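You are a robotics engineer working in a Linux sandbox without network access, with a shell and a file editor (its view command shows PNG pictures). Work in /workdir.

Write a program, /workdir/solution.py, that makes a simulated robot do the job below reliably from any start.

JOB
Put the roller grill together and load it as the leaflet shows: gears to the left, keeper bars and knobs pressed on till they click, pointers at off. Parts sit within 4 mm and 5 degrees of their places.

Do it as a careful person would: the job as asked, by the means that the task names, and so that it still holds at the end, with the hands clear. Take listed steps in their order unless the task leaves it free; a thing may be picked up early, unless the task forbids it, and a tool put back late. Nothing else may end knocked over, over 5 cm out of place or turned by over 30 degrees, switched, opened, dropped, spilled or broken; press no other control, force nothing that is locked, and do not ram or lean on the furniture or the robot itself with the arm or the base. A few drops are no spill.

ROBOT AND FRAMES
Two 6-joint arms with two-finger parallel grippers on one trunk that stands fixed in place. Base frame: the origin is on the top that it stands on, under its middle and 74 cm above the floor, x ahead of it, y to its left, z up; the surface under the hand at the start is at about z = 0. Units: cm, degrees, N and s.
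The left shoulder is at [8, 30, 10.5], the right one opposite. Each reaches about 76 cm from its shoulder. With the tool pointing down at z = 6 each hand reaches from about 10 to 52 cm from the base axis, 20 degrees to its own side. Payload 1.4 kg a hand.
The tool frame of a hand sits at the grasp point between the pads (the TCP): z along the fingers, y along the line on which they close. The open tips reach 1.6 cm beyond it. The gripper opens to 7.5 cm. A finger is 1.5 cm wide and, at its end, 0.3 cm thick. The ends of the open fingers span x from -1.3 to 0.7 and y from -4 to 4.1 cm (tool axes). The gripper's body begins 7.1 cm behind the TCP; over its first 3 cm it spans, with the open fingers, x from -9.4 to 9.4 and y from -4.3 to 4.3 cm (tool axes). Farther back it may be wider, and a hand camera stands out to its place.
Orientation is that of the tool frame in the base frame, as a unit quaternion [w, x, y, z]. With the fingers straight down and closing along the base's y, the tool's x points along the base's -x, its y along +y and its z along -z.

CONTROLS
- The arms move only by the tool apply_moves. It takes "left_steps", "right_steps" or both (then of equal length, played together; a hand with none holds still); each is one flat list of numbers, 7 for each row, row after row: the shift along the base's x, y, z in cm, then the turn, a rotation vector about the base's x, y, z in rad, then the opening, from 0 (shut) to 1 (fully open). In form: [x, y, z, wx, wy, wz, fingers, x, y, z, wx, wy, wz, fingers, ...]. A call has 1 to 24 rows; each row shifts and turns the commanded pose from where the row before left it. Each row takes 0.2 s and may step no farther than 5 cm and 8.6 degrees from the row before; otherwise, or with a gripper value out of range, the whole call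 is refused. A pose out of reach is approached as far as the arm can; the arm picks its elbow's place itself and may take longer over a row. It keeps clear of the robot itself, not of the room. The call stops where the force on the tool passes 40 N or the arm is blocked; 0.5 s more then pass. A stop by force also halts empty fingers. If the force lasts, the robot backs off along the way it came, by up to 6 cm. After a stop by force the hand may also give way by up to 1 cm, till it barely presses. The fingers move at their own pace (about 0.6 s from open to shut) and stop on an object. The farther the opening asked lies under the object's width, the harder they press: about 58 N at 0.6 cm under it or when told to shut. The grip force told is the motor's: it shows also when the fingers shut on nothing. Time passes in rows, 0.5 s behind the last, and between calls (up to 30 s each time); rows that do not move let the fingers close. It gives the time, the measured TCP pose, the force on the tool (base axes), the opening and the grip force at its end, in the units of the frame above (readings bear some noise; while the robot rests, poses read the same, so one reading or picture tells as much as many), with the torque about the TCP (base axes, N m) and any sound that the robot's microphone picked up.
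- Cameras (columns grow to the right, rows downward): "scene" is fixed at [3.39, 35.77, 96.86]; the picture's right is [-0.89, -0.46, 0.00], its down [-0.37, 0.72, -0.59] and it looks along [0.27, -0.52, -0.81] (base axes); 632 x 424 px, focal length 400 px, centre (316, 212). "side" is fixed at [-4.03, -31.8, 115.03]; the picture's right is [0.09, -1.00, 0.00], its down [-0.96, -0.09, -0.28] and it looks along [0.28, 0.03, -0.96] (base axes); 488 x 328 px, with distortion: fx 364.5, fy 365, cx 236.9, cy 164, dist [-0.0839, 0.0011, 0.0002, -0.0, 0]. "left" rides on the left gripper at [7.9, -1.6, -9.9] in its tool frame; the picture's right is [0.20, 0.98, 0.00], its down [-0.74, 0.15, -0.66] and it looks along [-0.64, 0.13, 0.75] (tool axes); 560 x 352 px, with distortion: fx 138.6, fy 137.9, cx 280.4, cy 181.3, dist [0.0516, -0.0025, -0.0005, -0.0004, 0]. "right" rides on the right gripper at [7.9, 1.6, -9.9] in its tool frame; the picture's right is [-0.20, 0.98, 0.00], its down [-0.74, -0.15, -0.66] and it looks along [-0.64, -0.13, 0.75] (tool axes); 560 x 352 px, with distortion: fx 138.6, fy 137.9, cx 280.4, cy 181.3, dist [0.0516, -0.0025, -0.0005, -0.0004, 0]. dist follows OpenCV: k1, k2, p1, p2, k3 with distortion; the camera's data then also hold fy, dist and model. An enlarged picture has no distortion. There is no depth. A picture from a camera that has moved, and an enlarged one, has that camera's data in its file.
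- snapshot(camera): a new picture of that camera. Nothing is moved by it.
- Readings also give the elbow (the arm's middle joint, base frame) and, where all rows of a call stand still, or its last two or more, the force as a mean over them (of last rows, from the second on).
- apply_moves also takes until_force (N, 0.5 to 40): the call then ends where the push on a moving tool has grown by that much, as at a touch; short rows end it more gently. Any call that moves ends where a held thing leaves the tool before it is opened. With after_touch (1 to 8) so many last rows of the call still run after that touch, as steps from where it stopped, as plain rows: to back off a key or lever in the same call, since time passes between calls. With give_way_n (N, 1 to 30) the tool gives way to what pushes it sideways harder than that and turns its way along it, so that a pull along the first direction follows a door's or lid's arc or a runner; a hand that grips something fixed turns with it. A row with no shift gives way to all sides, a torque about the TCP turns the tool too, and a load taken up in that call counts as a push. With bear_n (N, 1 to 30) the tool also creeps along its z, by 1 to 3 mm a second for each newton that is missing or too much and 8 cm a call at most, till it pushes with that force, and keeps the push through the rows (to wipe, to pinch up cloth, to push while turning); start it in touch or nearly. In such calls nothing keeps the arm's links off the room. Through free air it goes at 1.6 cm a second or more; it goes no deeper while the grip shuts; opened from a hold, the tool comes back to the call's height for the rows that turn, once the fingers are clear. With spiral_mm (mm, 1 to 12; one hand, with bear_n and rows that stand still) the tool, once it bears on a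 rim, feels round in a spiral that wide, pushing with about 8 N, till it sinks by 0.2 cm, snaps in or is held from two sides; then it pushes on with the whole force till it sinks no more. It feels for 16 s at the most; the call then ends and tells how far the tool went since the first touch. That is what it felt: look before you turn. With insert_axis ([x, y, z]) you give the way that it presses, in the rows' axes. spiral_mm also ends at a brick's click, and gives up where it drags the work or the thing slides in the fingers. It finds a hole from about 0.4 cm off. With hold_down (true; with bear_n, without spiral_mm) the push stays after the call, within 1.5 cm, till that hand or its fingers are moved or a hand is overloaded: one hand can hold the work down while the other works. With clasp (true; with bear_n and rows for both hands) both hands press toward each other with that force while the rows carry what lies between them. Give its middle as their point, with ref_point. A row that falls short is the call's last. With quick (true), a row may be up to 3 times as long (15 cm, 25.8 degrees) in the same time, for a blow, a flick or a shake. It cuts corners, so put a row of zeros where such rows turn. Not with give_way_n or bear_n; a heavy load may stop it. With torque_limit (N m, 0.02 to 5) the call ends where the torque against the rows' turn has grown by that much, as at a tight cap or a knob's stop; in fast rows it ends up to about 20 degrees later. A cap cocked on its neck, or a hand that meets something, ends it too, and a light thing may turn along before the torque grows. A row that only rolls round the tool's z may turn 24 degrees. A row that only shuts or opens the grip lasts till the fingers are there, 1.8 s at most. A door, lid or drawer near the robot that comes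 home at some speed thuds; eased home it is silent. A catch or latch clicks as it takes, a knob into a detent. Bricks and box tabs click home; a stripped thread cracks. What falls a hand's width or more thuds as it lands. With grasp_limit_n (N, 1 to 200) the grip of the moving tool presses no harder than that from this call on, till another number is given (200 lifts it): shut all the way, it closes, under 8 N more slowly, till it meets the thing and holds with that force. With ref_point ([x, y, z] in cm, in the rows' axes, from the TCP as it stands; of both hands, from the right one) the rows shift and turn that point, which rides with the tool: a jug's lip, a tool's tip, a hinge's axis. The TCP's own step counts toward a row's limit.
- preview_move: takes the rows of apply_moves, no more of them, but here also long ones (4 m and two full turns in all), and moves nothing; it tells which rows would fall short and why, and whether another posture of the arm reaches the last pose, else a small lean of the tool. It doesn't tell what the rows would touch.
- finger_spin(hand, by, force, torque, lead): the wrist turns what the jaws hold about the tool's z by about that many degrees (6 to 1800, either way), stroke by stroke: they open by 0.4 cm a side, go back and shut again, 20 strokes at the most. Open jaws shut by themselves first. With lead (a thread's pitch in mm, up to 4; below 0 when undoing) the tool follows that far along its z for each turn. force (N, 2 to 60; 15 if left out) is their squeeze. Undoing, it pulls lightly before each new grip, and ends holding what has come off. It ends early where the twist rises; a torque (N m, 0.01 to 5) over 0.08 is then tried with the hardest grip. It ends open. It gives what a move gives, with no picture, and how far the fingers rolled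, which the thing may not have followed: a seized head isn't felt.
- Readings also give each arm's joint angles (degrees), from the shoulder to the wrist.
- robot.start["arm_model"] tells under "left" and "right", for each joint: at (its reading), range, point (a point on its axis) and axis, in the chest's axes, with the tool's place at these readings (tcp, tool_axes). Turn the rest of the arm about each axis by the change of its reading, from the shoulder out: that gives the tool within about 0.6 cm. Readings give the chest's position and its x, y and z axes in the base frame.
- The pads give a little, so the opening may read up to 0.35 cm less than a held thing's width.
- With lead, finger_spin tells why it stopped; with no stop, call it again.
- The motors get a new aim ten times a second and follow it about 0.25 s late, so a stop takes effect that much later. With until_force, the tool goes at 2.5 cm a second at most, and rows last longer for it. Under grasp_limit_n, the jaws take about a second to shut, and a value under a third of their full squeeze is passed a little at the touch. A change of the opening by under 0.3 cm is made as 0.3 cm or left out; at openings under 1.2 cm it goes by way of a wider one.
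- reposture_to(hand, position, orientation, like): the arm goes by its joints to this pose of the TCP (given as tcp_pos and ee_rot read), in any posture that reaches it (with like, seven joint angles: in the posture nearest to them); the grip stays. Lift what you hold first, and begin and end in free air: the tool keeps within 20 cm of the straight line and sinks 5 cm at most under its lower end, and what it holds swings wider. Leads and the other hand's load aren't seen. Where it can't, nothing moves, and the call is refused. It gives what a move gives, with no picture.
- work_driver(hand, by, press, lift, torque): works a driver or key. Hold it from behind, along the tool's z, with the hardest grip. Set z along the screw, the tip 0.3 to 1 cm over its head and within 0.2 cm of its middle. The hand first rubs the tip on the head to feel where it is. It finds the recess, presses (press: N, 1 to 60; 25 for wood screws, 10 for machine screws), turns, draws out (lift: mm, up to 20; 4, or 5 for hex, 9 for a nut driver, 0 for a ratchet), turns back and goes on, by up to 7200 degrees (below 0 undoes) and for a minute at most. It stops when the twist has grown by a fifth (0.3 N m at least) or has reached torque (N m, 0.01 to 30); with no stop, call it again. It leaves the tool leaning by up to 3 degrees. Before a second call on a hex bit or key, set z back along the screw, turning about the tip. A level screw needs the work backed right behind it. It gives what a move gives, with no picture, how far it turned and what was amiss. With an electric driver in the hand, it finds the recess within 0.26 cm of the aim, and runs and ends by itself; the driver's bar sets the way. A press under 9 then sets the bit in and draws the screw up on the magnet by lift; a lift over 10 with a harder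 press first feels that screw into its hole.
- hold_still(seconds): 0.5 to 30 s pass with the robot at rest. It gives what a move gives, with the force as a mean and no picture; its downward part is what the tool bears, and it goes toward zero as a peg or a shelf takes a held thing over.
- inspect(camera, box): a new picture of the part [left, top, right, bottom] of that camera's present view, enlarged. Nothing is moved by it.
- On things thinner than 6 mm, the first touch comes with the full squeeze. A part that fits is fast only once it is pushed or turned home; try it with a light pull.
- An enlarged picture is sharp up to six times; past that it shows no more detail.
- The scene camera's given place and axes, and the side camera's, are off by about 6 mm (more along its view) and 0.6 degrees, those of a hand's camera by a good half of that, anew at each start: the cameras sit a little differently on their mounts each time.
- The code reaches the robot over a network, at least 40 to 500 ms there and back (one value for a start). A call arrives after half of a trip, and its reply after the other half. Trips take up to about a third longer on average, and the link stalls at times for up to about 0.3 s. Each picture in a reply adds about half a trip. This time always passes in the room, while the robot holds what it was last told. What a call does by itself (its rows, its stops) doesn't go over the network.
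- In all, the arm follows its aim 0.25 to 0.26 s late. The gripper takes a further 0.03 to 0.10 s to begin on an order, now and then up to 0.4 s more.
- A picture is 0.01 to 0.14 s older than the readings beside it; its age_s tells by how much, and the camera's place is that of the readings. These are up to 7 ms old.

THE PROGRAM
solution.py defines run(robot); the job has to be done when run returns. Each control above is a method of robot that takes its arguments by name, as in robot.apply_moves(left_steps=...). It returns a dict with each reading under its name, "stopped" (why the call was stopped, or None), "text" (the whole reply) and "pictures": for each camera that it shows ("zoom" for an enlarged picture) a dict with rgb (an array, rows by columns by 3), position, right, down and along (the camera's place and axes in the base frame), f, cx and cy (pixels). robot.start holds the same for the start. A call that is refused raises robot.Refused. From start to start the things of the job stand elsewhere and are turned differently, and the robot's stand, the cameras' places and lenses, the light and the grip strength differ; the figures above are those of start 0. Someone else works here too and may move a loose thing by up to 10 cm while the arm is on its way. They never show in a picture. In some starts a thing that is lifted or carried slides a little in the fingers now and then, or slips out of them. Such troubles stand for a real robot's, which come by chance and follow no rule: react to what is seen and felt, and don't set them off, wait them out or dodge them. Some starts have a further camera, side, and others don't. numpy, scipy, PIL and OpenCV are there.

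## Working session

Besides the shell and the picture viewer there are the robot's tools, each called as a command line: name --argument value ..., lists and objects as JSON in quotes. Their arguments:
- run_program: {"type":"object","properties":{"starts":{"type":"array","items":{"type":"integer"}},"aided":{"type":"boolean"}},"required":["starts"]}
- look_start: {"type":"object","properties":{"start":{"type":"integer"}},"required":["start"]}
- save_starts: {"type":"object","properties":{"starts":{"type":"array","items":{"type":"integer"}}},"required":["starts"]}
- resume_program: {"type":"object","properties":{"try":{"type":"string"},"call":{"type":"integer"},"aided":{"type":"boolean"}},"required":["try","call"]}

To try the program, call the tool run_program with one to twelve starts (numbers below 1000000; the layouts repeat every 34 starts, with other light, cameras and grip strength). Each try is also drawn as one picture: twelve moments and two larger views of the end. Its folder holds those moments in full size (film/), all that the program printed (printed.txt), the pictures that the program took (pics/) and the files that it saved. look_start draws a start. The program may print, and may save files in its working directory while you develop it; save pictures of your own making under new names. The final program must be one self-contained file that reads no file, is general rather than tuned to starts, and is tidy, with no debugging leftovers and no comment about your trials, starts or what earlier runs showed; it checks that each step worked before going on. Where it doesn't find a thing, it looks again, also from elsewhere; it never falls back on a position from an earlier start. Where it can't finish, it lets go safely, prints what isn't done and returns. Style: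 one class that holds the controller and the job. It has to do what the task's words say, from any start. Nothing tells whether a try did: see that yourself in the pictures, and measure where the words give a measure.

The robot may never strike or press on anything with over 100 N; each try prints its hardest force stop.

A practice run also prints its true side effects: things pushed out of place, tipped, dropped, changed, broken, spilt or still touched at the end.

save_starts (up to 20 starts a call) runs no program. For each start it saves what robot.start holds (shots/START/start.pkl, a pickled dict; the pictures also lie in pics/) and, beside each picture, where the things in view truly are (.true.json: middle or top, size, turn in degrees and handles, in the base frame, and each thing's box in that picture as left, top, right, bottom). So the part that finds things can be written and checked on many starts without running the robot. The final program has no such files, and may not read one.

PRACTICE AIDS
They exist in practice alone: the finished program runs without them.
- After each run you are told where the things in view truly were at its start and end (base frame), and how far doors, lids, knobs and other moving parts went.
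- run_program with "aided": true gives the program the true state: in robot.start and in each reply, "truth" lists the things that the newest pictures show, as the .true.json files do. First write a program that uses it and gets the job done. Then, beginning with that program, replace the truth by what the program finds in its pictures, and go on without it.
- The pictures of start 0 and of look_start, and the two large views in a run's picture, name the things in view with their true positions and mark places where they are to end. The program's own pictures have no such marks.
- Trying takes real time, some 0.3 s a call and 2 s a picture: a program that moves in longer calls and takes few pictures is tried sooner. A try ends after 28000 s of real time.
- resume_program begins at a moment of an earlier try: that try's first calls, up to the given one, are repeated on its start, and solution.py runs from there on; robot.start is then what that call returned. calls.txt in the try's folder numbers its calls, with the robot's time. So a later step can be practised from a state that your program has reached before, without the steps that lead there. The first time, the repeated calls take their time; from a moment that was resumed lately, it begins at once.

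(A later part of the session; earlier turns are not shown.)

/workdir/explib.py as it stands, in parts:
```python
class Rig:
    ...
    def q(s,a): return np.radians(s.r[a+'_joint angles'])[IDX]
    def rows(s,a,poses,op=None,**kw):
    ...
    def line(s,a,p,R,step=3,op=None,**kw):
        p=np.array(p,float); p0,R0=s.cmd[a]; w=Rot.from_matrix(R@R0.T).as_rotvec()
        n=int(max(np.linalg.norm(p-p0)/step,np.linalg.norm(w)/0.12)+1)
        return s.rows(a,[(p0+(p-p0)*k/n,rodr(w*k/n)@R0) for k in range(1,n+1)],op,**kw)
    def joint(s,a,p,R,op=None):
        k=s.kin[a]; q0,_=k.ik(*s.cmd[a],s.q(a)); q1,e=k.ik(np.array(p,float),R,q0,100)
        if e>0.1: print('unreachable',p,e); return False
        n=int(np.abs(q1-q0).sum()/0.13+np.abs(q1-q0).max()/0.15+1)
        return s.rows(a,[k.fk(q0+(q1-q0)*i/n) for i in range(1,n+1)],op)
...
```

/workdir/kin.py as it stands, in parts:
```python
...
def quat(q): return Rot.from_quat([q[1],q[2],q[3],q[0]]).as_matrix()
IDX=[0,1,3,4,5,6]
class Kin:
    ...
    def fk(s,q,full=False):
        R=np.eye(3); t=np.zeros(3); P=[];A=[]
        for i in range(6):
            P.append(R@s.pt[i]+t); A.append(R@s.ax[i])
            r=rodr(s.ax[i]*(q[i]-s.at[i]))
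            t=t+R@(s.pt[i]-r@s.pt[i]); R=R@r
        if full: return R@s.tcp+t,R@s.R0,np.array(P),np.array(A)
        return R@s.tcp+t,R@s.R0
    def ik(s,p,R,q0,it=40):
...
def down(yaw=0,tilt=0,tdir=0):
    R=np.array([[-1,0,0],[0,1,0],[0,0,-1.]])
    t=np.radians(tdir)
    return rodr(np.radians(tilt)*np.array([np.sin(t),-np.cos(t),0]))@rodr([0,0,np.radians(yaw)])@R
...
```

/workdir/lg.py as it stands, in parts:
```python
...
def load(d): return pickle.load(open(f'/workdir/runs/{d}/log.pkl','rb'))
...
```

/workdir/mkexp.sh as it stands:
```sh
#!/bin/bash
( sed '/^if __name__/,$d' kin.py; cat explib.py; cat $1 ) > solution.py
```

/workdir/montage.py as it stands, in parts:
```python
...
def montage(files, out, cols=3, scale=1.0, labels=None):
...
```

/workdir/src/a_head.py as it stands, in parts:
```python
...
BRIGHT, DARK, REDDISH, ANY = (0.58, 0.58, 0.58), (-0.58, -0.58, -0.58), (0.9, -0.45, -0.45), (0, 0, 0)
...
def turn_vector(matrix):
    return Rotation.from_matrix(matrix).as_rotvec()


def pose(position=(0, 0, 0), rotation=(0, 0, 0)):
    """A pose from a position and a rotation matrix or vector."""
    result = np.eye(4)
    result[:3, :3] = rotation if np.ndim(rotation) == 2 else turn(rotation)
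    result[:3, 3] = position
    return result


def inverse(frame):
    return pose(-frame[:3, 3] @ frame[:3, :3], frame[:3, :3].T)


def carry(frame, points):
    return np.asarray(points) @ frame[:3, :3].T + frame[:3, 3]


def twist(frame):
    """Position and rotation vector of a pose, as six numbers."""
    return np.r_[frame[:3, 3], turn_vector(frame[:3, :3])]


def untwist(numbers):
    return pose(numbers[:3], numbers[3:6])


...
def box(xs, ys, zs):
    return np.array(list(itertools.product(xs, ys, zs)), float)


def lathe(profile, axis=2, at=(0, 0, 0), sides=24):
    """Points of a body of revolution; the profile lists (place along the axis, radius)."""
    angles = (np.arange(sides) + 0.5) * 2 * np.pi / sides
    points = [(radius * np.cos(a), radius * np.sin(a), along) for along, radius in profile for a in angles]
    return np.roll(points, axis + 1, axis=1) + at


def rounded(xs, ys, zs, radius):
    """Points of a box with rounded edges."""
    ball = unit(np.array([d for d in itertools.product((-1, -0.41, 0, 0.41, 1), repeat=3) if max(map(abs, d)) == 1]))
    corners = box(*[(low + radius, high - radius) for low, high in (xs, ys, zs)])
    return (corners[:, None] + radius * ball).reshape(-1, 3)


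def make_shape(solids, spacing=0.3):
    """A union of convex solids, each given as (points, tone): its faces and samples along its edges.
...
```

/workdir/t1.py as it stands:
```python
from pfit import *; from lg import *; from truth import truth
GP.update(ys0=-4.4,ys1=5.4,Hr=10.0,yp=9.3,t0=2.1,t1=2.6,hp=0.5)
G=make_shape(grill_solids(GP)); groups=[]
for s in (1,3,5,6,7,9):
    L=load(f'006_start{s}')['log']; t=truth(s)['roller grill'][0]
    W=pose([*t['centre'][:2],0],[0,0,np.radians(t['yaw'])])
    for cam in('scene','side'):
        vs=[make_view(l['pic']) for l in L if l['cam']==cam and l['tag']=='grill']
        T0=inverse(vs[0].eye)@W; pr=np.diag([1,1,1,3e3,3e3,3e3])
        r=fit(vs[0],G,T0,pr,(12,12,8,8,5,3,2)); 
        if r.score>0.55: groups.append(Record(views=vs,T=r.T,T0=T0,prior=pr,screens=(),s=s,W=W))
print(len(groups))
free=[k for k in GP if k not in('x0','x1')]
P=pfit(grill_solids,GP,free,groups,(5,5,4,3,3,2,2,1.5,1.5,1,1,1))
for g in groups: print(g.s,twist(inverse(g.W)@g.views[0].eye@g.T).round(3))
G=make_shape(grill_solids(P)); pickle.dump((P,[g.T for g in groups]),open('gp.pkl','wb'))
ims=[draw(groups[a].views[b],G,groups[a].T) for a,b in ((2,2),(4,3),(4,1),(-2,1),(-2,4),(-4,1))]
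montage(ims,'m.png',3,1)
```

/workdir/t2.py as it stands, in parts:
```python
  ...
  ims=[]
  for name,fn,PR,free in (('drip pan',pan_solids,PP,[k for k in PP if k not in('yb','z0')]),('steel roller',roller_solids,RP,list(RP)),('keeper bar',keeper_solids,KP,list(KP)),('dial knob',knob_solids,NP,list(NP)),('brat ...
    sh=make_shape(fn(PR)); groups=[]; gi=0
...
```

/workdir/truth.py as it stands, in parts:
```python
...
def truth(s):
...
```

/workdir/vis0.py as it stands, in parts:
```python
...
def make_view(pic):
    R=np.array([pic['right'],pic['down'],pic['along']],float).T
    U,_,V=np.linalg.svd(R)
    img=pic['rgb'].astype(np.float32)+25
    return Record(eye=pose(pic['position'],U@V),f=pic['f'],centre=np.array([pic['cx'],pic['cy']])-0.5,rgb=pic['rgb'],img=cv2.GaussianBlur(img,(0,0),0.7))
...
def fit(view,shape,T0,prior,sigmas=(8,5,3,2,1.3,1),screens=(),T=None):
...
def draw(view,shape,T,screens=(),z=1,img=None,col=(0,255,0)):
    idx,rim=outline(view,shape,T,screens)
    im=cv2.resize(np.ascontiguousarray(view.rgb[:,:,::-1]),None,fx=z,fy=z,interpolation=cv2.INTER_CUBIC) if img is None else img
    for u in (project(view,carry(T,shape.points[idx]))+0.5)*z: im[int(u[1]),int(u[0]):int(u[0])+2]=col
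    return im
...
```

View /workdir/m.png

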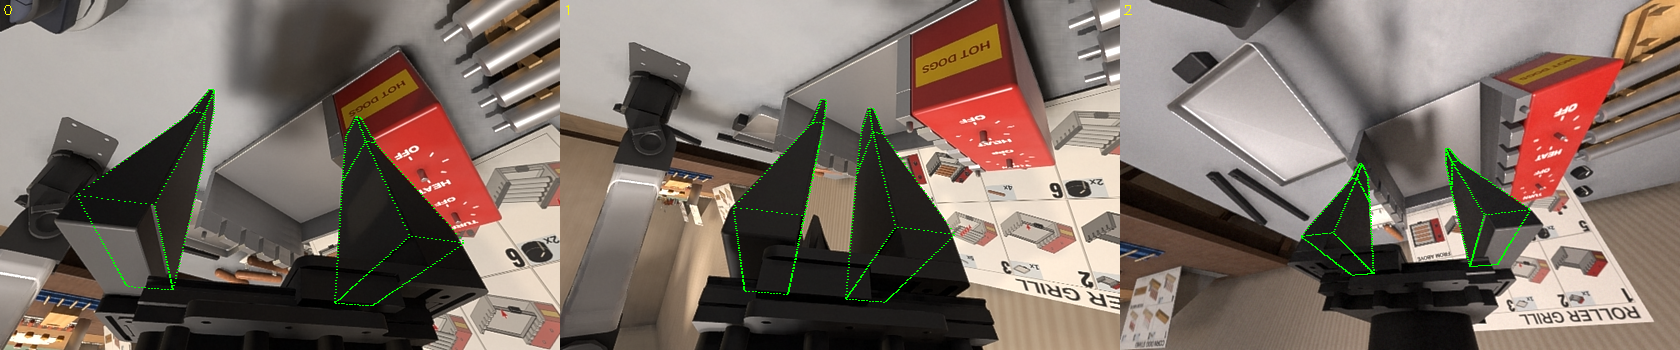

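```bash
cd /workdir; sed -i 's/^GP.update.*/GP.update(pickle.load(open("gp.pkl","rb"))[0])/; s/(5,5,4,3,3,2,2,1.5,1.5,1,1,1)/(3,2,1.5,1,1,1)/; s/^for g in groups: print.*//' t1.py; python3 t1.py | tail -2; sed -i "s/RP,list(RP)/RP,['g1','t1','r','rg']/; s/rp=0.3,/rp=0.35,/; s/g0=-9.2/g0=-9.3/" t2.py; python3 t2.py | grep "^{"
```

```text
{'xr': -7.224, 'xl': -5.847, 'xi': 13.43, 'H': 9.447, 'Hr': 9.499, 'hp': 0.659, 'pitch': 3.604, 'sw': 0.449, 'zb': 6.814, 'ch': 0.28, 'hb': 4.384, 'yb': 9.841, 'yp': 9.312, 'rp': 0.298, 'hpin': 0.923, 'xs': -11.033, 'ys0': -4.211, 'ys1': 5.399, 'rs': 0.281, 'hs': 10.527, 't0': 1.881, 't1': 2.373, 'rr': 0.445, 'chz': 0.376, 'xrr': -7.219, 'x0r': -14.825, 'yr': 10.497}
sd max {'H': 0.01, 'Hr': 0.011, 'hb': 0.012, 'hpin': 0.01, 'hs': 0.014, 'rr': 0.016}
{'w': 9.149, 'yf': -8.541, 'rc': 0.603, 'h': 0.747, 'hw': 2.197, 'hy0': -10.379, 'hy1': -8.598, 'hz0': -1.13, 'hz1': 1.258, 'hr': 0.306}
{'g1': -8.583, 't1': 9.315, 'r': 1.312, 'rg': 1.539}
{'w': 0.79, 'L': 10.494, 'h': 0.658, 'r': 0.436, 'y': 9.313}
{'r0': 1.565, 'z1': -0.152, 'r1': 1.536, 'h': 0.957, 'w': 0.125, 'a': 1.36, 'b': 0.175, 'c': 1.623, 's0': -0.841, 's1': 0.756}
{'L': 6.671, 'r': 1.024, 'e': 1.107}
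```

```bash
cd /workdir; cat > src/b_shapes.py <<'EOF'
FLOOR, WALL_TOP, PANEL_TOP, SLOT_FLOOR, PITCH, BAY_MIDDLE = 1.2, 10.0, 10.05, 7.36, 3.6, 3.8
WALLS = (-6.5, 14.1)
SHAFTS = ((-11.0, 5.4), (-11.0, -4.2))


def grill_solids():
    solids = [(box((-14.8, 14.8), (-10.5, 10.5), (0.55, FLOOR)), ANY),
              (rounded((-14.8, -7.2), (-10.5, 10.5), (FLOOR, PANEL_TOP), 0.45), REDDISH),
              (box((-5.8, 13.4), (9.85, 10.5), (FLOOR, 4.95)), ANY)]
    for middle in WALLS:
        xs = (middle - 0.69, middle + 0.69)
        solids.append((box(xs, (-10.5, 10.5), (FLOOR, SLOT_FLOOR)), ANY))
        for k in range(-3, 3):
            foot = np.clip((k * PITCH + 0.45, (k + 1) * PITCH - 0.45), -10.3, 10.3)
            outer = np.abs(foot) > 10
            foot = np.where(outer, np.sign(foot) * 10.5, foot)
            top = np.where(outer, foot, foot + (0.28, -0.28))
            solids.append((np.vstack([box(xs, foot, (SLOT_FLOOR, WALL_TOP - 0.38)), box(xs, top, (WALL_TOP,))]), ANY))
        solids += [(lathe([(WALL_TOP, 0.3), (10.67, 0.3), (10.92, 0.18)], at=(middle, y, 0), sides=16), ANY) for y in (-9.3, 9.3)]
    for x, y in SHAFTS:
        solids.append((lathe([(PANEL_TOP, 0.28), (11.08, 0.28)], at=(x, y, 0), sides=16), np.negative(REDDISH)))
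        tick = box((1.88, 2.37), (-0.06, 0.06), (-0.001, 0.001))
        solids += [(carry(pose((x, y, PANEL_TOP), -Z * (k + 2) * np.pi / 4), tick), (0, 0.7, 0.7)) for k in range(7)]
    return solids


def pan_solids():
    walls = [box((-8.7, 8.7), (y - 0.05, y + 0.05), (-1.1, 0.77)) for y in (-8.52, 10.35)]
    walls += [box((x - 0.05, x + 0.05), (-8.1, 9.95), (-1.1, 0.77)) for x in (-9.1, 9.1)]
    return [(wall, ANY) for wall in walls] + [(rounded((-2.2, 2.2), (-10.4, -8.6), (-1.15, 1.22), 0.3), DARK)]


def roller_solids():
    return [(lathe([(-8.6, 1.31), (9.15, 1.31), (9.3, 1.16)], 0), ANY), (lathe([(-9.3, 1.52), (-8.6, 1.52)], 0), DARK),
            (lathe([(-10.8, 0.34), (-9.3, 0.34)], 0, sides=16), ANY), (lathe([(9.3, 0.34), (10.8, 0.34)], 0, sides=16), ANY)]


def keeper_solids():
    holes = [lathe([(z - 0.001, 0.44), (z + 0.001, 0.44)], at=(0, y, 0), sides=16) for y in (-9.3, 9.3) for z in (-0.69, 0.69)]
    return [(points, DARK) for points in [box((-0.8, 0.8), (-10.5, 10.5), (-0.69, 0.69))] + holes]


def knob_solids():
    return [(lathe([(-1, 1.57), (0, 1.57), (0.78, 1.53), (0.92, 1.47), (0.98, 1.33)]), DARK),
            (box((-0.125, 0.125), (-1.36, -0.17), (0.98, 0.99)), BRIGHT),
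            (box((-0.125, 0.125), (-1.62, -1.4), (-0.84, 0.76)), BRIGHT)]


def bratwurst_solids():
    caps = [(end * (5.6 + 1.1 * np.sin(a)), 1.07 * np.cos(a)) for end in (-1, 1) for a in np.radians([0, 20, 40, 60, 80])]
    return [(lathe(caps, 0), REDDISH)]


def finger_solids(width):
    """The two blades of a gripper that is open by this width, in its tool frame."""
    tip = box((-0.8, 0.7), (0.03, 0.28), (1.45,))
    neck = box((-2.4, 0.7), (0.04, 0.54), (-0.6,))
    root = box((-6.5, 0.7), (0.36, 2.46), (-5.35,))
    return [((np.vstack(piece) + Y * width / 2) * (1, side, 1), DARK) for side in (-1, 1) for piece in ((tip, neck), (neck, root))]


def gripper_solids(width):
    body = [box((-9.4, 0.8), (-width / 2 - 2.7, width / 2 + 2.7), (-7.3, -5.35)), box((-9.4, 0.4), (-5.2, 5.2), (-10, -7.3)),
            lathe([(-22, 3), (-10, 3)], at=(-4.4, 0, 0), sides=8)]
    return finger_solids(width) + [(points, DARK) for points in body]


EOF
cat > t5.py <<'EOF'
from vis0 import *; from lg import *; from kin import *; from truth import truth
exec(open('src/b_shapes.py').read())
import sys
G=make_shape(grill_solids(),0.4); GR=make_shape(gripper_solids(7.5)); FI=make_shape(finger_solids(7.5),0.15)
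def tool(l,a): return pose(l['r'][a+'_tcp_pos'],quat(l['r'][a+'_ee_rot']))
rng=np.random.default_rng(0)
out=[]; ims=[]
for s in map(int,sys.argv[1:]):
    D=load(f'006_start{s}'); L=D['log']; t=truth(s)['roller grill'][0]; W=pose([*t['centre'][:2],0],[0,0,np.radians(t['yaw'])])
    for a in('left','right'):
        ls=[l for l in L if l['cam']==a]; vs=[make_view(l['pic']) for l in ls]
        M0=inverse(vs[0].eye)@tool(ls[0],a)
        Ms=[fit(v,FI,M0,np.diag([10,10,10,3e4,3e4,3e4]),(3,2,1.5,1,1),screens=[(make_shape(gripper_solids(7.5)[4:]),M0,0.3)]).T for v in vs[:6]]
        M=M0@untwist(np.median([twist(inverse(M0)@m) for m in Ms],axis=0))
        for l,v in zip(ls,vs):
            Tr=tool(l,a); best=None
            for k in range(8):
                E=pose(rng.normal(0,0.3,3)*(k>0),rng.normal(0,0.04,3)*(k>0))
                T0=M@inverse(Tr@E)@W
                r=fit(v,G,T0,np.diag([.3,.3,.3,100,100,100]),(10,8,6,4,3,2,1.5,1,0.8),screens=[(GR,M,0.3)])
                if r and (best is None or r.score>best.score): best=r
                if best and best.score>0.66: break
            Tt=W@inverse(best.T)@M
            E=inverse(Tr)@Tt
            out.append(dict(s=s,a=a,q=np.radians(l['r'][a+'_joint angles'])[IDX],Tr=Tr,Tt=Tt,T=best.T,H=best.H,M=M,M0=M0,W=W,score=best.score,cmd=l['cmd'][a],n=best.m.size.sum()))
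            if len(ims)<9 and len(out)%5==0: ims.append(draw(v,G,best.T,[(GR,M,0.3)]))
pickle.dump(out,open(f'cal{sys.argv[1]}.pkl','wb'))
montage(ims,'m.png',3,1)
EOF
time (python3 t5.py 1 3 & python3 t5.py 9 5; wait); python3 - <<'EOF'
from vis0 import *; import pickle
np.set_printoptions(precision=2,suppress=True,linewidth=200)
o=pickle.load(open('cal9.pkl','rb'))
for d in o[:40]:
    print(d['a'][0],round(d['score'],2),np.degrees(d['q']).round(0),d['Tt'][:3,3]-d['Tr'][:3,3],np.degrees(turn_vector(d['Tt'][:3,:3]@d['Tr'][:3,:3].T)))
EOF
```

```text
l 0.8 [ 40.  21.  63.  84.  78. -26.] [ 0.03 -0.49  0.04] [-0.79 -1.66 -0.97]
l 0.78 [ 67.  -4. 100.  72.  90. -51.] [-0.47 -0.74 -0.04] [-0.53 -0.54 -1.21]
l 0.58 [ 15. -27. 102.  75.  74.  16.] [ 0.85 -2.52  0.23] [ 4.87 -1.07 -1.42]
l 0.8 [ 50.   3.  84.  83.  89. -63.] [-0.34 -0.71  0.03] [-1.   -0.83 -1.02]
l 0.78 [ 30.  -4.  97.  57.  77. -43.] [-0.12 -0.45  0.35] [-0.03 -1.63 -1.53]
l 0.8 [25. 21. 66. 82. 82. 22.] [-0.09 -0.38  0.12] [-0.74 -1.7  -1.53]
l 0.79 [ 57.  -8. 104.  82.  91. -77.] [-0.4  -0.81 -0.08] [-0.96 -0.47 -1.03]
l 0.78 [57. 12. 74. 81. 81.  4.] [-0.34 -0.7   0.01] [-0.65 -1.19 -1.49]
l 0.65 [ 67.   2.  84.  81. 104. -16.] [-0.6  -1.46 -0.22] [ 2.35 -0.76 -0.63]
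l 0.64 [ 44.   8.  78.  78. 103.  -7.] [-0.95 -1.76  1.63] [ 7.58 -3.11 -1.02]
l 0.77 [ 51.  -3.  86.  73.  87. -34.] [-0.16 -0.56  0.18] [-0.47 -1.16 -1.06]
l 0.8 [ 65.  -5. 108.  61. 114. -72.] [-0.45 -0.65  0.  ] [-0.09 -0.31 -1.08]
l 0.81 [ 58.  20.  81.  60. 117. -63.] [-0.44 -0.77 -0.03] [ 0.18 -0.4  -1.36]
l 0.74 [58. 26. 53. 83. 75.  4.] [-0.1  -0.74 -0.06] [-0.73 -1.25 -1.2 ]
l 0.78 [ 58.   5.  96.  50. 103. -38.] [-0.28 -0.58  0.11] [-0.06 -0.78 -1.22]
l 0.8 [ 58.  23.  73.  61. 116. -48.] [-0.38 -0.77  0.01] [-0.07 -0.16 -1.43]
l 0.77 [ 36.  17.  75.  66.  69. -53.] [-0.15 -0.63  0.18] [-0.54 -1.77 -1.42]
l 0.72 [ 62.   6.  94.  65. 115. -38.] [-0.31 -0.65 -0.04] [-0.03 -0.2  -1.14]
l 0.74 [63. 21. 57. 82. 88. 13.] [-0.2  -0.74 -0.06] [-0.53 -1.44 -1.24]
l 0.77 [ 55.  14.  77.  72. 102.   1.] [-0.42 -0.73  0.01] [-0.25 -0.79 -1.51]
r 0.71 [24.  6. 73. 79. 90.  0.] [-0.03 -1.46 -0.46] [-1.79  7.03 -1.52]
r 0.73 [ 26. -26. 111.  74.  83.  39.] [-0.1  -1.31 -0.51] [-1.72  7.12 -0.97]
r 0.76 [ 36. -22. 105.  81.  82.  75.] [ 0.27 -1.9  -0.6 ] [-2.67  6.65 -1.32]
r 0.71 [ 58.  -4.  92.  70. 108.  31.] [ 0.66 -2.6  -1.  ] [-5.23  4.7  -1.3 ]
r 0.72 [ 34. -24.  99.  72.  87. -20.] [ 0.07 -1.69 -1.33] [-2.55  6.47 -0.83]
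r 0.78 [42. 14. 68. 78. 78. 86.] [ 0.81 -2.3  -0.82] [-3.55  6.61 -1.08]
r 0.78 [45. 10. 82. 62. 84. 89.] [ 0.86 -2.41 -1.4 ] [-3.63  6.81 -0.85]
r 0.47 [ 36. -18. 115.  63.  78.  82.] [0.57 1.43 0.75] [-7.81  8.   -2.39]
r 0.78 [31.  1. 96. 69. 67. 74.] [ 0.51 -1.58 -0.27] [-2.54  7.19 -0.95]
r 0.73 [ 29. -13.  92.  77.  73. -44.] [-0.13 -1.5  -1.  ] [-1.77  6.58 -0.98]
r 0.78 [31.  9. 93. 54. 68. 53.] [ 0.62 -1.9  -0.67] [-2.36  7.65 -0.84]
r 0.74 [ 43. -44. 128.  64.  90.  79.] [ 0.5  -1.94 -1.5 ] [-3.06  6.14 -0.55]
r 0.49 [39. -2. 95. 71. 95. 59.] [-0.19  3.53  0.38] [-17.06   4.56  -4.65]
r 0.53 [ 59.  18.  72.  64. 110.  56.] [ 0.93 -3.52 -2.  ] [ 0.15  3.66 -0.25]
r 0.72 [25.  0. 82. 75. 74. 10.] [ 0.11 -1.09 -0.16] [-3.24  7.84 -0.94]
r 0.75 [ 10. -12. 105.  78.  60.  46.] [ 0.49 -0.7   0.23] [ 0.09  7.39 -0.94]
r 0.73 [ 48.  -2.  93.  71. 103.  50.] [ 0.4  -2.32 -0.77] [-4.04  5.72 -1.25]
r 0.74 [40.  4. 87. 60. 81. 36.] [ 0.4  -1.98 -1.03] [-3.74  7.02 -0.59]
r 0.74 [ 32.  -1. 101.  54.  79.  31.] [ 0.24 -1.68 -0.95] [-2.58  7.72 -0.85]
r 0.74 [ 43.   0. 100.  55.  89.  52.] [ 0.53 -2.29 -1.05] [-3.59  6.49 -0.98]
real	1m4.324s
user	2m5.494s
sys	0m1.270s
```

View /workdir/m.png

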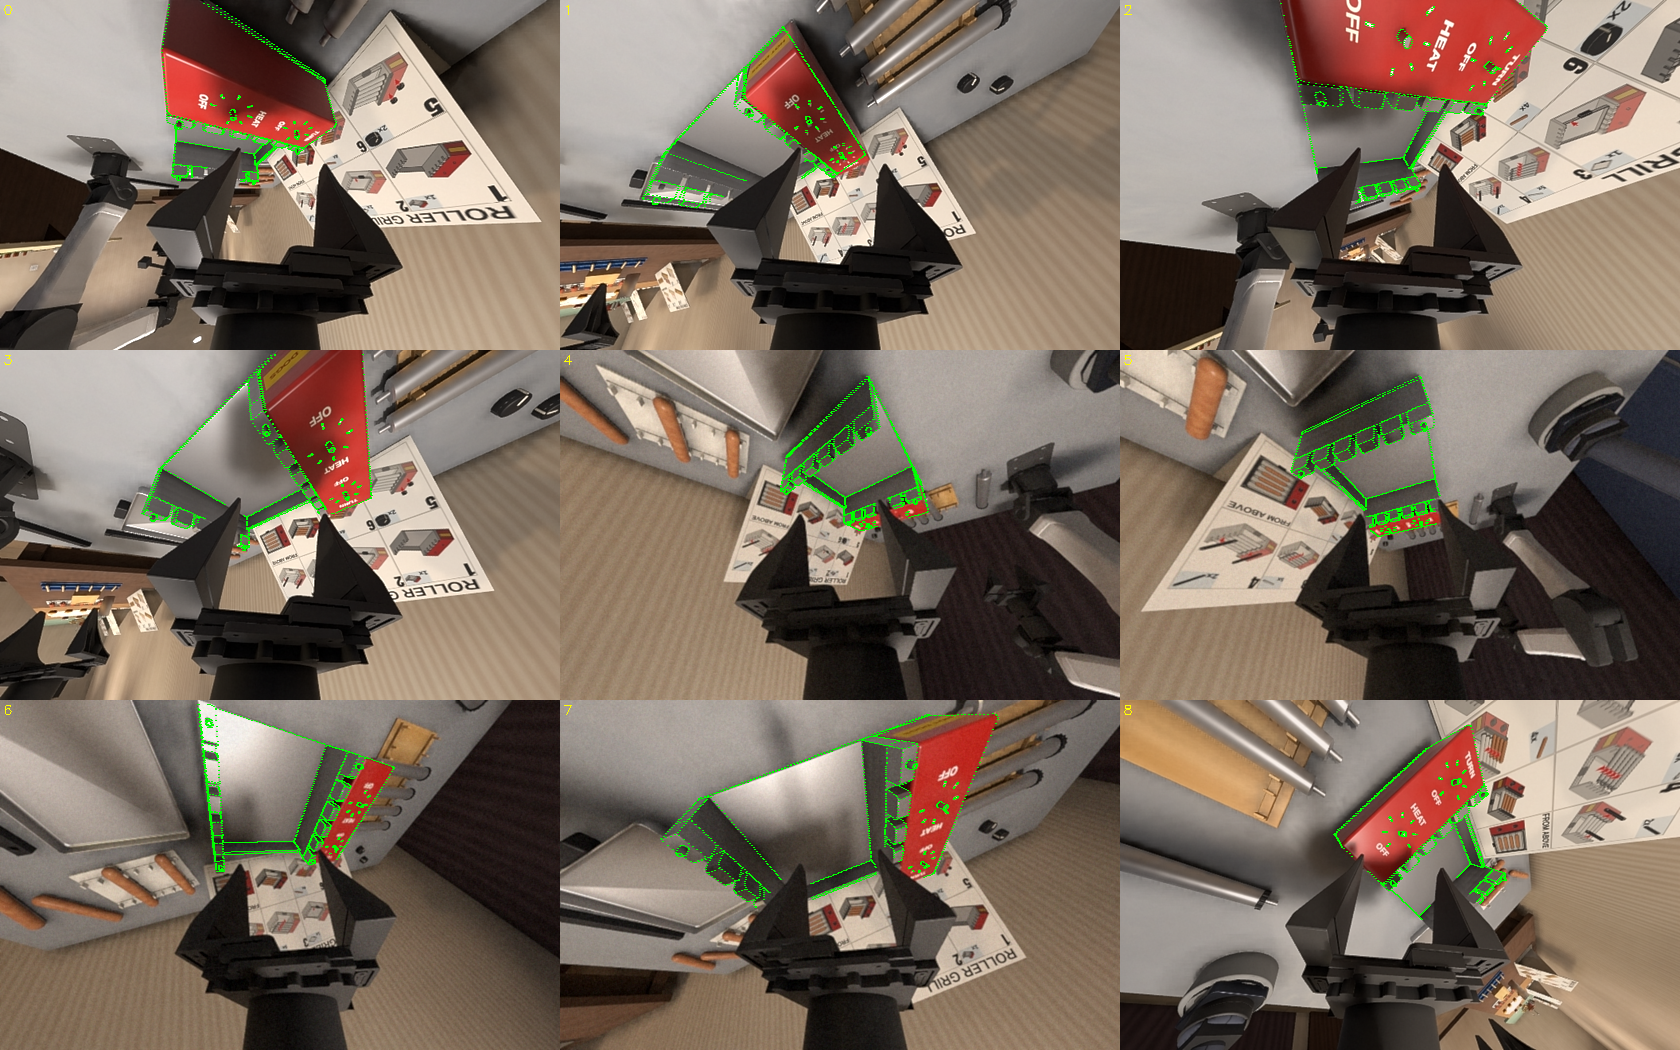

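```bash
cd /workdir; cat > t6.py <<'EOF'
from vis0 import *; from kin import *; import pickle
from scipy.optimize import least_squares
np.set_printoptions(precision=2,suppress=True,linewidth=200)
o=pickle.load(open('cal9.pkl','rb'))+pickle.load(open('cal1.pkl','rb'))
def grav(k,q):
    p,R,P,A=k.fk(q,True)
    cs=[(1,(P[1]+P[2])/2,1.2),(2,(P[2]+P[3])/2,1.0),(3,P[4],0.45),(4,P[5],0.4),(5,p+R@[-4,0,-9],0.6)]
    return np.array([sum(np.cross(c-P[j],[0,0,-9.81*m])@A[j] for l,c,m in cs if l>=j) for j in range(6)])/100
for s in (1,3,5,9):
  st=pickle.load(open(f'shots/{s}/start.pkl','rb'))
  for a in('left','right'):
    k=Kin(st,a); ds=[d for d in o if d['s']==s and d['a']==a]
    prev=None
    for d in ds:
        d['q2'],e=k.ik(d['Tr'][:3,3],d['Tr'][:3,:3],d['q']); d['dir']=np.sign(d['q']-prev) if prev is not None else np.zeros(6); prev=d['q']; d['g']=grav(k,d['q'])
        qc,_=k.ik(*d['cmd'],d['q']); d['lag']=qc-d['q']
    ds=[d for d in ds[1:] if d['score']>0.69]
    def res(x,use):
        out=[]
        for d in ds:
            dq=x[:6]+use[0]*x[15:21]*d['g']+use[1]*x[21:27]*d['dir']
            p,R=k.fk(d['q']+dq); p0,R0=k.fk(d['q']); Tp=pose(p+d['Tr'][:3,3]-p0,R)@untwist(x[6:12])
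            Tt=pose([x[12],x[13],0])@d['W']@pose((0,0,0),[0,0,x[14]])@inverse(d['T'])@d['M']
            out.append(np.r_[Tt[:3,3]-Tp[:3,3],np.degrees(turn_vector(Tt[:3,:3]@Tp[:3,:3].T))])
        return np.array(out)
    pri=np.r_[[0.1]*6,[.2]*3,[.005]*3,.05,.05,.006,[.02]*6,[.02]*6]
    for use in((0,0),(1,0),(1,1)):
        r=least_squares(lambda x:np.r_[(res(x,use)/[.05,.05,.05,.1,.1,.1]).ravel(),x/pri],np.zeros(27),loss='soft_l1')
        x=r.x; print(s,a,len(ds),use,'rms',res(x,use).std(0),'off',np.degrees(x[:6]),*(('g',np.degrees(x[16:21])) if use[0] else ()),*(('bl',np.degrees(x[21:27]),'m',x[6:9]) if use[1] else ()))
    print('   fk mismatch',np.abs([np.degrees(d['q2']-d['q']) for d in ds]).max(0),'lag',np.degrees([d['lag'] for d in ds]).mean(0),np.degrees([d['lag'] for d in ds]).std(0),'g',np.mean([d['g'] for d in ds],0))
EOF
python3 t6.py
```

```text
1 left 18 (0, 0) rms [0.07 0.07 0.06 0.2  0.27 0.22] off [ 0.91 -0.15  0.02 -1.14  1.62  2.08]
1 left 18 (1, 0) rms [0.09 0.06 0.04 0.16 0.21 0.22] off [ 1.12 -0.99  0.01 -1.17  1.74  2.18] g [0.08 0.03 0.3  0.99 0.33]
1 left 18 (1, 1) rms [0.08 0.06 0.06 0.14 0.16 0.12] off [ 0.99 -0.49 -0.34 -0.99  1.65  2.07] g [0.06 0.03 0.14 0.17 0.09] bl [-0.14  0.03  0.03 -0.07 -0.13 -0.09] m [-0.01 -0.06 -0.28]
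   fk mismatch [0.12 0.14 0.21 0.14 0.18 0.13] lag [-0.02  0.01 -0.57  0.36 -0.1  -0.15] [0.34 1.05 1.17 1.39 0.92 0.83] g [ 0.    5.08  5.31  0.64 -0.05  0.  ]
1 right 19 (0, 0) rms [0.06 0.14 0.09 0.34 0.33 0.19] off [ 0.08  0.2   0.15  2.84  1.1  -1.45]
1 right 19 (1, 0) rms [0.07 0.13 0.08 0.36 0.3  0.19] off [ 0.05  0.14 -2.37  2.8   1.06 -1.41] g [0.   0.44 0.28 0.   0.16]
1 right 19 (1, 1) rms [0.06 0.11 0.07 0.36 0.27 0.15] off [-0.09  0.23 -2.63  2.51  0.98 -1.56] g [ 0.    0.53  0.15 -0.49 -0.04] bl [-0.13 -0.06 -0.11  0.02 -0.21 -0.03] m [-0.09  0.08 -0.04]
   fk mismatch [0.1  0.15 0.26 0.21 0.13 0.12] lag [ 0.   -0.2  -0.07  0.11 -0.4  -0.14] [0.46 1.1  1.09 1.   0.99 0.95] g [ 0.    5.37  5.35  0.73  0.09 -0.01]
3 left 19 (0, 0) rms [0.12 0.09 0.12 0.15 0.17 0.29] off [-0.04  0.79 -0.69  2.    1.29 -1.84]
3 left 19 (1, 0) rms [0.12 0.09 0.12 0.15 0.16 0.29] off [-0.06  0.76 -0.88  2.04  1.25 -1.86] g [-0.    0.03  0.    0.55  0.55]
3 left 19 (1, 1) rms [0.07 0.05 0.11 0.13 0.16 0.17] off [-0.01  0.51 -0.63  1.87  1.29 -1.92] g [ 0.04  0.03 -0.3  -0.51  0.11] bl [-0.21 -0.03  0.05 -0.02 -0.2  -0.04] m [-0.07 -0.09 -0.2 ]
   fk mismatch [0.09 0.14 0.28 0.24 0.12 0.08] lag [ 0.09  0.04 -0.43  0.05  0.18 -0.01] [0.49 1.42 1.01 1.36 1.11 0.68] g [0.   7.71 5.44 0.82 0.03 0.  ]
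3 right 19 (0, 0) rms [0.09 0.08 0.07 0.24 0.28 0.22] off [-0.58 -0.73  0.93 -0.92 -0.78  1.87]
3 right 19 (1, 0) rms [0.07 0.08 0.07 0.25 0.18 0.21] off [-0.56 -1.56  0.56 -0.92 -0.77  1.92] g [0.13 0.08 0.3  0.62 0.05]
3 right 19 (1, 1) rms [0.07 0.07 0.07 0.24 0.17 0.18] off [-0.53 -1.5   0.23 -1.01 -0.76  1.99] g [ 0.13  0.14  0.32  0.42 -0.06] bl [-0.13 -0.05 -0.02  0.   -0.07 -0.03] m [-0.06  0.02 -0.18]
   fk mismatch [0.15 0.17 0.28 0.22 0.15 0.17] lag [-0.07  0.05 -0.26  0.17 -0.29 -0.17] [0.44 0.92 1.08 1.16 0.97 0.68] g [ 0.    3.68  5.23  0.67  0.08 -0.01]
5 left 19 (0, 0) rms [0.09 0.09 0.11 0.2  0.11 0.26] off [ 0.87  0.43  0.11 -0.32  1.76 -0.43]
5 left 19 (1, 0) rms [0.09 0.07 0.11 0.21 0.09 0.25] off [ 0.95 -0.09 -1.25 -0.15  1.78 -0.39] g [ 0.04  0.3  -0.36  0.41 -0.09]
5 left 19 (1, 1) rms [0.08 0.04 0.1  0.19 0.08 0.12] off [ 0.84  0.18 -0.51 -0.2   1.7  -0.49] g [ 0.02  0.13 -0.17  0.22 -0.41] bl [-0.17  0.03  0.02 -0.01 -0.07 -0.13] m [-0.05 -0.05 -0.12]
   fk mismatch [0.12 0.43 1.06 0.56 0.13 0.14] lag [-0.04 -0.31 -0.04  0.25 -0.13 -0.09] [0.5  1.48 1.07 1.11 0.96 0.7 ] g [ 0.    7.73  5.28  0.67 -0.08  0.01]
5 right 19 (0, 0) rms [0.1  0.11 0.06 0.18 0.19 0.17] off [-1.3  -0.02  0.19  1.68 -2.65 -2.78]
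5 right 19 (1, 0) rms [0.09 0.1  0.06 0.18 0.15 0.16] off [-1.2  -0.56 -0.27  1.5  -2.72 -2.71] g [ 0.05  0.1   0.51  0.68 -0.18]
5 right 19 (1, 1) rms [0.09 0.06 0.06 0.14 0.16 0.14] off [-1.3  -0.26 -1.11  1.5  -2.69 -2.62] g [ 0.04  0.19  0.46  0.32 -0.1 ] bl [-0.18 -0.02 -0.    0.02 -0.12 -0.03] m [-0.07  0.07  0.04]
   fk mismatch [0.14 0.12 0.19 0.19 0.16 0.18] lag [-0.01 -0.19 -0.08 -0.51 -0.1   0.09] [0.43 0.95 0.95 1.05 1.08 0.68] g [ 0.    4.98  5.39  0.76  0.03 -0.  ]
9 left 16 (0, 0) rms [0.08 0.07 0.08 0.2  0.23 0.22] off [ 0.65 -0.06  0.42 -1.25 -0.08 -1.69]
9 left 16 (1, 0) rms [0.08 0.06 0.07 0.22 0.18 0.22] off [ 0.7  -0.49  1.09 -1.25  0.02 -1.68] g [ 0.04 -0.12  0.18  0.89  0.  ]
9 left 16 (1, 1) rms [0.06 0.05 0.07 0.17 0.16 0.1 ] off [ 0.61 -0.26  1.4  -1.14  0.02 -1.71] g [ 0.04 -0.27  0.24  0.18 -0.23] bl [-0.13 -0.03 -0.02 -0.12 -0.12 -0.06] m [-0.11 -0.1   0.05]
   fk mismatch [0.09 0.12 0.18 0.14 0.14 0.12] lag [ 0.13 -0.44 -0.01 -0.09  0.3  -0.14] [0.34 1.23 0.94 1.2  1.17 0.99] g [ 0.    6.52  5.32  0.64 -0.04  0.  ]
9 right 16 (0, 0) rms [0.09 0.13 0.15 0.39 0.36 0.11] off [-2.44  0.55  0.05  6.16 -1.64  0.71]
9 right 16 (1, 0) rms [0.11 0.11 0.13 0.39 0.27 0.11] off [-2.06 -0.07 -1.72  5.95 -1.52  0.94] g [ 0.04  0.43  0.16 -0.29  0.  ]
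9 right 16 (1, 1) rms [0.09 0.1  0.14 0.4  0.27 0.08] off [-2.15  0.11 -0.75  5.77 -1.57  0.88] g [ 0.04  0.24  0.2  -0.18  0.01] bl [-0.1  -0.11 -0.07 -0.07 -0.02 -0.05] m [-0.09  0.12  0.03]
   fk mismatch [0.12 0.1  0.17 0.16 0.18 0.19] lag [ 0.   -0.2  -0.21  0.05 -0.22  0.23] [0.48 1.06 1.08 1.25 0.89 0.8 ] g [ 0.    4.52  5.39  0.76  0.09 -0.01]
```

```bash
cd /workdir
cat > e4.py <<'EOF'
def run(robot):
    g=Rig(robot); a='left'; k=g.kin[a]; rec=[]
    g.line(a,[40,29,18],down(0,20)); g.joint(a,[40,8,16],down(-10,28,-33))
    q0,_=k.ik(*g.cmd[a],g.q(a))
    def go(seq,tag):
        g.rows(a,[k.fk(q0+np.radians(d)) for d in seq])
        qr,_=k.ik(*g.pose(a),g.q(a))
        rec.append(dict(tag=tag,c=np.ones(6)*seq[-1],q=np.degrees(g.q(a)-q0),q2=np.degrees(qr-q0),F=g.r[a+'_contact_force'],t=g.r['time'],p=g.pose(a)[0]-k.fk(q0)[0]))
    sg=np.array([1,1,1,-1,1,1.])
    for d in np.r_[np.arange(0,3,0.2),np.arange(3,-3,-0.2),np.arange(-3,3,0.5),np.arange(3,-3,-1.),np.arange(-3,0.1,0.2)]: go([d*sg],'ramp')
    for i in range(6): go([0*sg]*10,'rest')
    rng=np.random.default_rng(0)
    for amps in ([2,1.8,1.6,1.4,1.2,1.0,0.8,0.6,0.4,0.2],[1.6,1.4,1.2,1.0,0.8],):
      for rep in (1,2):
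        for t in range(4):
            go([rng.choice([-4,4],6)*0.5]*2,'away')
            go([A*sg*(-1)**i*np.array([.45,1,1,1,1,.8]) for i,A in enumerate(amps) for _ in range(rep)]+[0*sg],f'dither{len(amps)}_{rep}')
    pickle.dump(rec,open('rec.pkl','wb'))
EOF
./mkexp.sh e4.py
```

```text
(no output)
```

run_program --starts '[9,2]'

```text
start 9: the program crashed; ended at 128 s after 99 calls; force stops 0; side effects: none; picture: runs/008_start9/film.png
truly, at the start (base frame, cm): roller grill middle [34.6, -3.8, 5.6], turned -98.0 degrees; drip pan middle [29.7, -32.3, 1.2], turned -89.0 degrees; steel roller middle [15.0, 29.6, 1.4], turned -98.0 degrees; steel roller middle [28.2, 25.9, 2.7], turned -94.0 degrees; steel roller middle [33.0, 25.5, 2.7], turned -94.0 degrees; steel roller middle [37.8, 25.2, 2.7], turned -94.0 degrees; steel roller middle [42.5, 24.8, 2.7], turned -94.0 degrees; bratwurst middle [49.4, -28.7, 2.1], turned 9.0 degrees; bratwurst middle [50.6, -55.3, 1.1], turned 165.0 degrees; bratwurst middle [50.7, -37.4, 2.1], turned 9.0 degrees; bratwurst middle [54.9, -48.4, 1.1], turned -153.0 degrees; keeper bar middle [29.5, -46.2, 0.7], turned -84.0 degrees; dial knob middle [54.1, 31.8, 1.0], turned -117.0 degrees; keeper bar middle [8.5, -52.6, 0.7], turned 54.0 degrees; dial knob middle [60.7, 38.3, 1.0], turned -22.0 degrees; roller rest middle [33.0, 25.5, 1.4], turned -94.0 degrees
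truly, at the end (base frame, cm): roller grill middle [34.6, -3.8, 5.6], turned -98.0 degrees; drip pan middle [29.7, -32.3, 1.2], turned -89.0 degrees; steel roller middle [15.0, 29.6, 1.4], turned -98.0 degrees; steel roller middle [28.2, 25.9, 2.7], turned -94.0 degrees; steel roller middle [33.0, 25.5, 2.7], turned -94.0 degrees; steel roller middle [37.8, 25.2, 2.7], turned -94.0 degrees; steel roller middle [42.5, 24.8, 2.7], turned -94.0 degrees; bratwurst middle [49.4, -28.7, 2.1], turned 9.0 degrees; bratwurst middle [50.6, -55.3, 1.1], turned 165.0 degrees; bratwurst middle [50.7, -37.4, 2.1], turned 9.0 degrees; bratwurst middle [54.9, -48.4, 1.1], turned -153.0 degrees; keeper bar middle [29.5, -46.2, 0.7], turned -84.0 degrees; dial knob middle [54.1, 31.8, 1.0], turned -117.0 degrees; keeper bar middle [8.5, -52.6, 0.7], turned 54.0 degrees; dial knob middle [60.7, 38.3, 1.0], turned -22.0 degrees; sausage board middle [50.4, -35.2, 1.1], turned 9.0 degrees
Traceback (most recent call last):
  File "solution.py", line 96, in run
    go([A*sg*(-1)**i*np.array([.45,1,1,1,1,.8]) for i,A in enumerate(amps) for _ in range(rep)]+[0*sg],f'dither{len(amps)}_{rep}')
    ~~^^^^^^^^^^^^^^^^^^^^^^^^^^^^^^^^^^^^^^^^^^^^^^^^^^^^^^^^^^^^^^^^^^^^^^^^^^^^^^^^^^^^^^^^^^^^^^^^^^^^^^^^^^^^^^^^^^^^^^^^^^^^
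  File "solution.py", line 85, in go
    g.rows(a,[k.fk(q0+np.radians(d)) for d in seq])
    ~~~~~~^^^^^^^^^^^^^^^^^^^^^^^^^^^^^^^^^^^^^^^^^
  File "solution.py", line 56, in rows
    s.r=s.robot.apply_moves(**{a+'_steps':[float(x) for r in out[i:i+24] for x in r]},**kw)
        ~~~~~~~~~~~~~~~~~~~^^^^^^^^^^^^^^^^^^^^^^^^^^^^^^^^^^^^^^^^^^^^^^^^^^^^^^^^^^^^^^^^
Refused: row 1 steps farther than a row can; nothing moved

start 2: the program crashed; ended at 121 s after 99 calls; force stops 0; side effects: none; picture: runs/008_start2/film.png
truly, at the start (base frame, cm): roller grill middle [37.1, 0.0, 5.6], turned -95.0 degrees; drip pan middle [27.0, -28.1, 1.2], turned -90.0 degrees; steel roller middle [25.5, 33.8, 2.7], turned -89.0 degrees; steel roller middle [30.3, 33.8, 2.7], turned -89.0 degrees; steel roller middle [35.1, 33.9, 2.7], turned -89.0 degrees; steel roller middle [39.9, 33.9, 2.7], turned -89.0 degrees; steel roller middle [44.7, 34.0, 2.7], turned -89.0 degrees; bratwurst middle [52.4, -25.1, 2.1], turned -4.0 degrees; bratwurst middle [65.0, -28.0, 1.1], turned -77.0 degrees; bratwurst middle [52.1, -47.8, 1.1], turned -142.0 degrees; bratwurst middle [51.4, -38.2, 2.1], turned -4.0 degrees; keeper bar middle [32.5, -39.8, 0.7], turned -90.0 degrees; dial knob middle [54.4, 42.0, 1.0], turned -93.0 degrees; keeper bar middle [33.1, -51.1, 0.7], turned -58.0 degrees; dial knob middle [62.8, 39.5, 1.0], turned -157.0 degrees; roller rest middle [35.1, 33.9, 1.4], turned -89.0 degrees
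truly, at the end (base frame, cm): roller grill middle [37.1, 0.0, 5.6], turned -95.0 degrees; drip pan middle [27.0, -28.1, 1.2], turned -90.0 degrees; steel roller middle [25.5, 33.8, 2.7], turned -89.0 degrees; steel roller middle [30.3, 33.8, 2.7], turned -89.0 degrees; steel roller middle [35.1, 33.9, 2.7], turned -89.0 degrees; steel roller middle [39.9, 33.9, 2.7], turned -89.0 degrees; steel roller middle [44.7, 34.0, 2.7], turned -89.0 degrees; bratwurst middle [52.4, -25.1, 2.1], turned -4.0 degrees; bratwurst middle [65.0, -28.0, 1.1], turned -77.0 degrees; bratwurst middle [52.1, -47.8, 1.1], turned -142.0 degrees; bratwurst middle [51.4, -38.2, 2.1], turned -4.0 degrees; keeper bar middle [32.5, -39.8, 0.7], turned -90.0 degrees; dial knob middle [54.4, 42.0, 1.0], turned -93.0 degrees; keeper bar middle [33.1, -51.1, 0.7], turned -58.0 degrees; dial knob middle [62.8, 39.5, 1.0], turned -157.0 degrees; sausage board middle [51.9, -31.7, 1.1], turned -4.0 degrees
Traceback (most recent call last):
  File "solution.py", line 96, in run
    go([A*sg*(-1)**i*np.array([.45,1,1,1,1,.8]) for i,A in enumerate(amps) for _ in range(rep)]+[0*sg],f'dither{len(amps)}_{rep}')
    ~~^^^^^^^^^^^^^^^^^^^^^^^^^^^^^^^^^^^^^^^^^^^^^^^^^^^^^^^^^^^^^^^^^^^^^^^^^^^^^^^^^^^^^^^^^^^^^^^^^^^^^^^^^^^^^^^^^^^^^^^^^^^^
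  File "solution.py", line 85, in go
    g.rows(a,[k.fk(q0+np.radians(d)) for d in seq])
    ~~~~~~^^^^^^^^^^^^^^^^^^^^^^^^^^^^^^^^^^^^^^^^^
  File "solution.py", line 56, in rows
    s.r=s.robot.apply_moves(**{a+'_steps':[float(x) for r in out[i:i+24] for x in r]},**kw)
        ~~~~~~~~~~~~~~~~~~~^^^^^^^^^^^^^^^^^^^^^^^^^^^^^^^^^^^^^^^^^^^^^^^^^^^^^^^^^^^^^^^^
Refused: row 1 steps farther than a row can; nothing moved
```

```bash
cd /workdir; cat > plot.py <<'EOF'
import numpy as np, cv2
def plot(series,size=(300,400),title='',xl=None,yl=None):
    h,w=size; im=np.full((h,w,3),255,np.uint8)
    xs=np.hstack([s[0] for s in series]); ys=np.hstack([s[1] for s in series])
    x0,x1=xl or (xs.min(),xs.max()); y0,y1=yl or (ys.min(),ys.max())
    f=lambda x,y:(int(30+(x-x0)/(x1-x0+1e-9)*(w-40)),int(h-20-(y-y0)/(y1-y0+1e-9)*(h-40)))
    for lo,hi,ax in((x0,x1,0),(y0,y1,1)):
        st=10**np.floor(np.log10((hi-lo+1e-9)/2.5)); st*=1 if (hi-lo)/st<12 else 2
        for v in np.arange(np.ceil(lo/st)*st,hi+1e-9,st):
            a,b=(f(v,y0),f(v,y1)) if ax==0 else (f(x0,v),f(x1,v)); cv2.line(im,a,b,(220,220,220))
            cv2.putText(im,'%g'%round(v,3),(a[0]-8,a[1]+14) if ax==0 else (0,a[1]+4),0,0.35,(0,0,0))
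    for s,c in zip(series,[(200,0,0),(0,0,220),(0,150,0),(150,0,150),(0,140,200),(0,0,0)]*5):
        P=[f(x,y) for x,y in zip(*s[:2])]
        for i,p in enumerate(P):
            cv2.circle(im,p,2,c,-1)
            if i and len(s)<3: cv2.line(im,P[i-1],p,c)
    cv2.putText(im,title,(60,12),0,0.45,(0,0,0)); return im
EOF
python3 - <<'EOF'
import pickle; from plot import *; from montage import montage
np.set_printoptions(precision=2,suppress=True,linewidth=200)
R=[pickle.load(open(f'runs/008_start{s}/rec.pkl','rb')) for s in (9,2)]
ims=[]
for j in range(6):
    ims.append(plot([([d['c'][j] for d in r if d['tag']=='ramp'],[d['q2'][j] for d in r if d['tag']=='ramp']) for r in R],(380,500),title=f'J{j+1}'))
montage(ims,'m.png',3,1,['']*6)
for d in R[0]:
    if d['tag'] not in('ramp','away'): print(d['tag'],d['t'],d['q2'],d['p'],d['F'])
EOF
```

```text
Traceback (most recent call last):
  File "<stdin>", line 3, in <module>
FileNotFoundError: [Errno 2] No such file or directory: 'runs/008_start9/rec.pkl'
```

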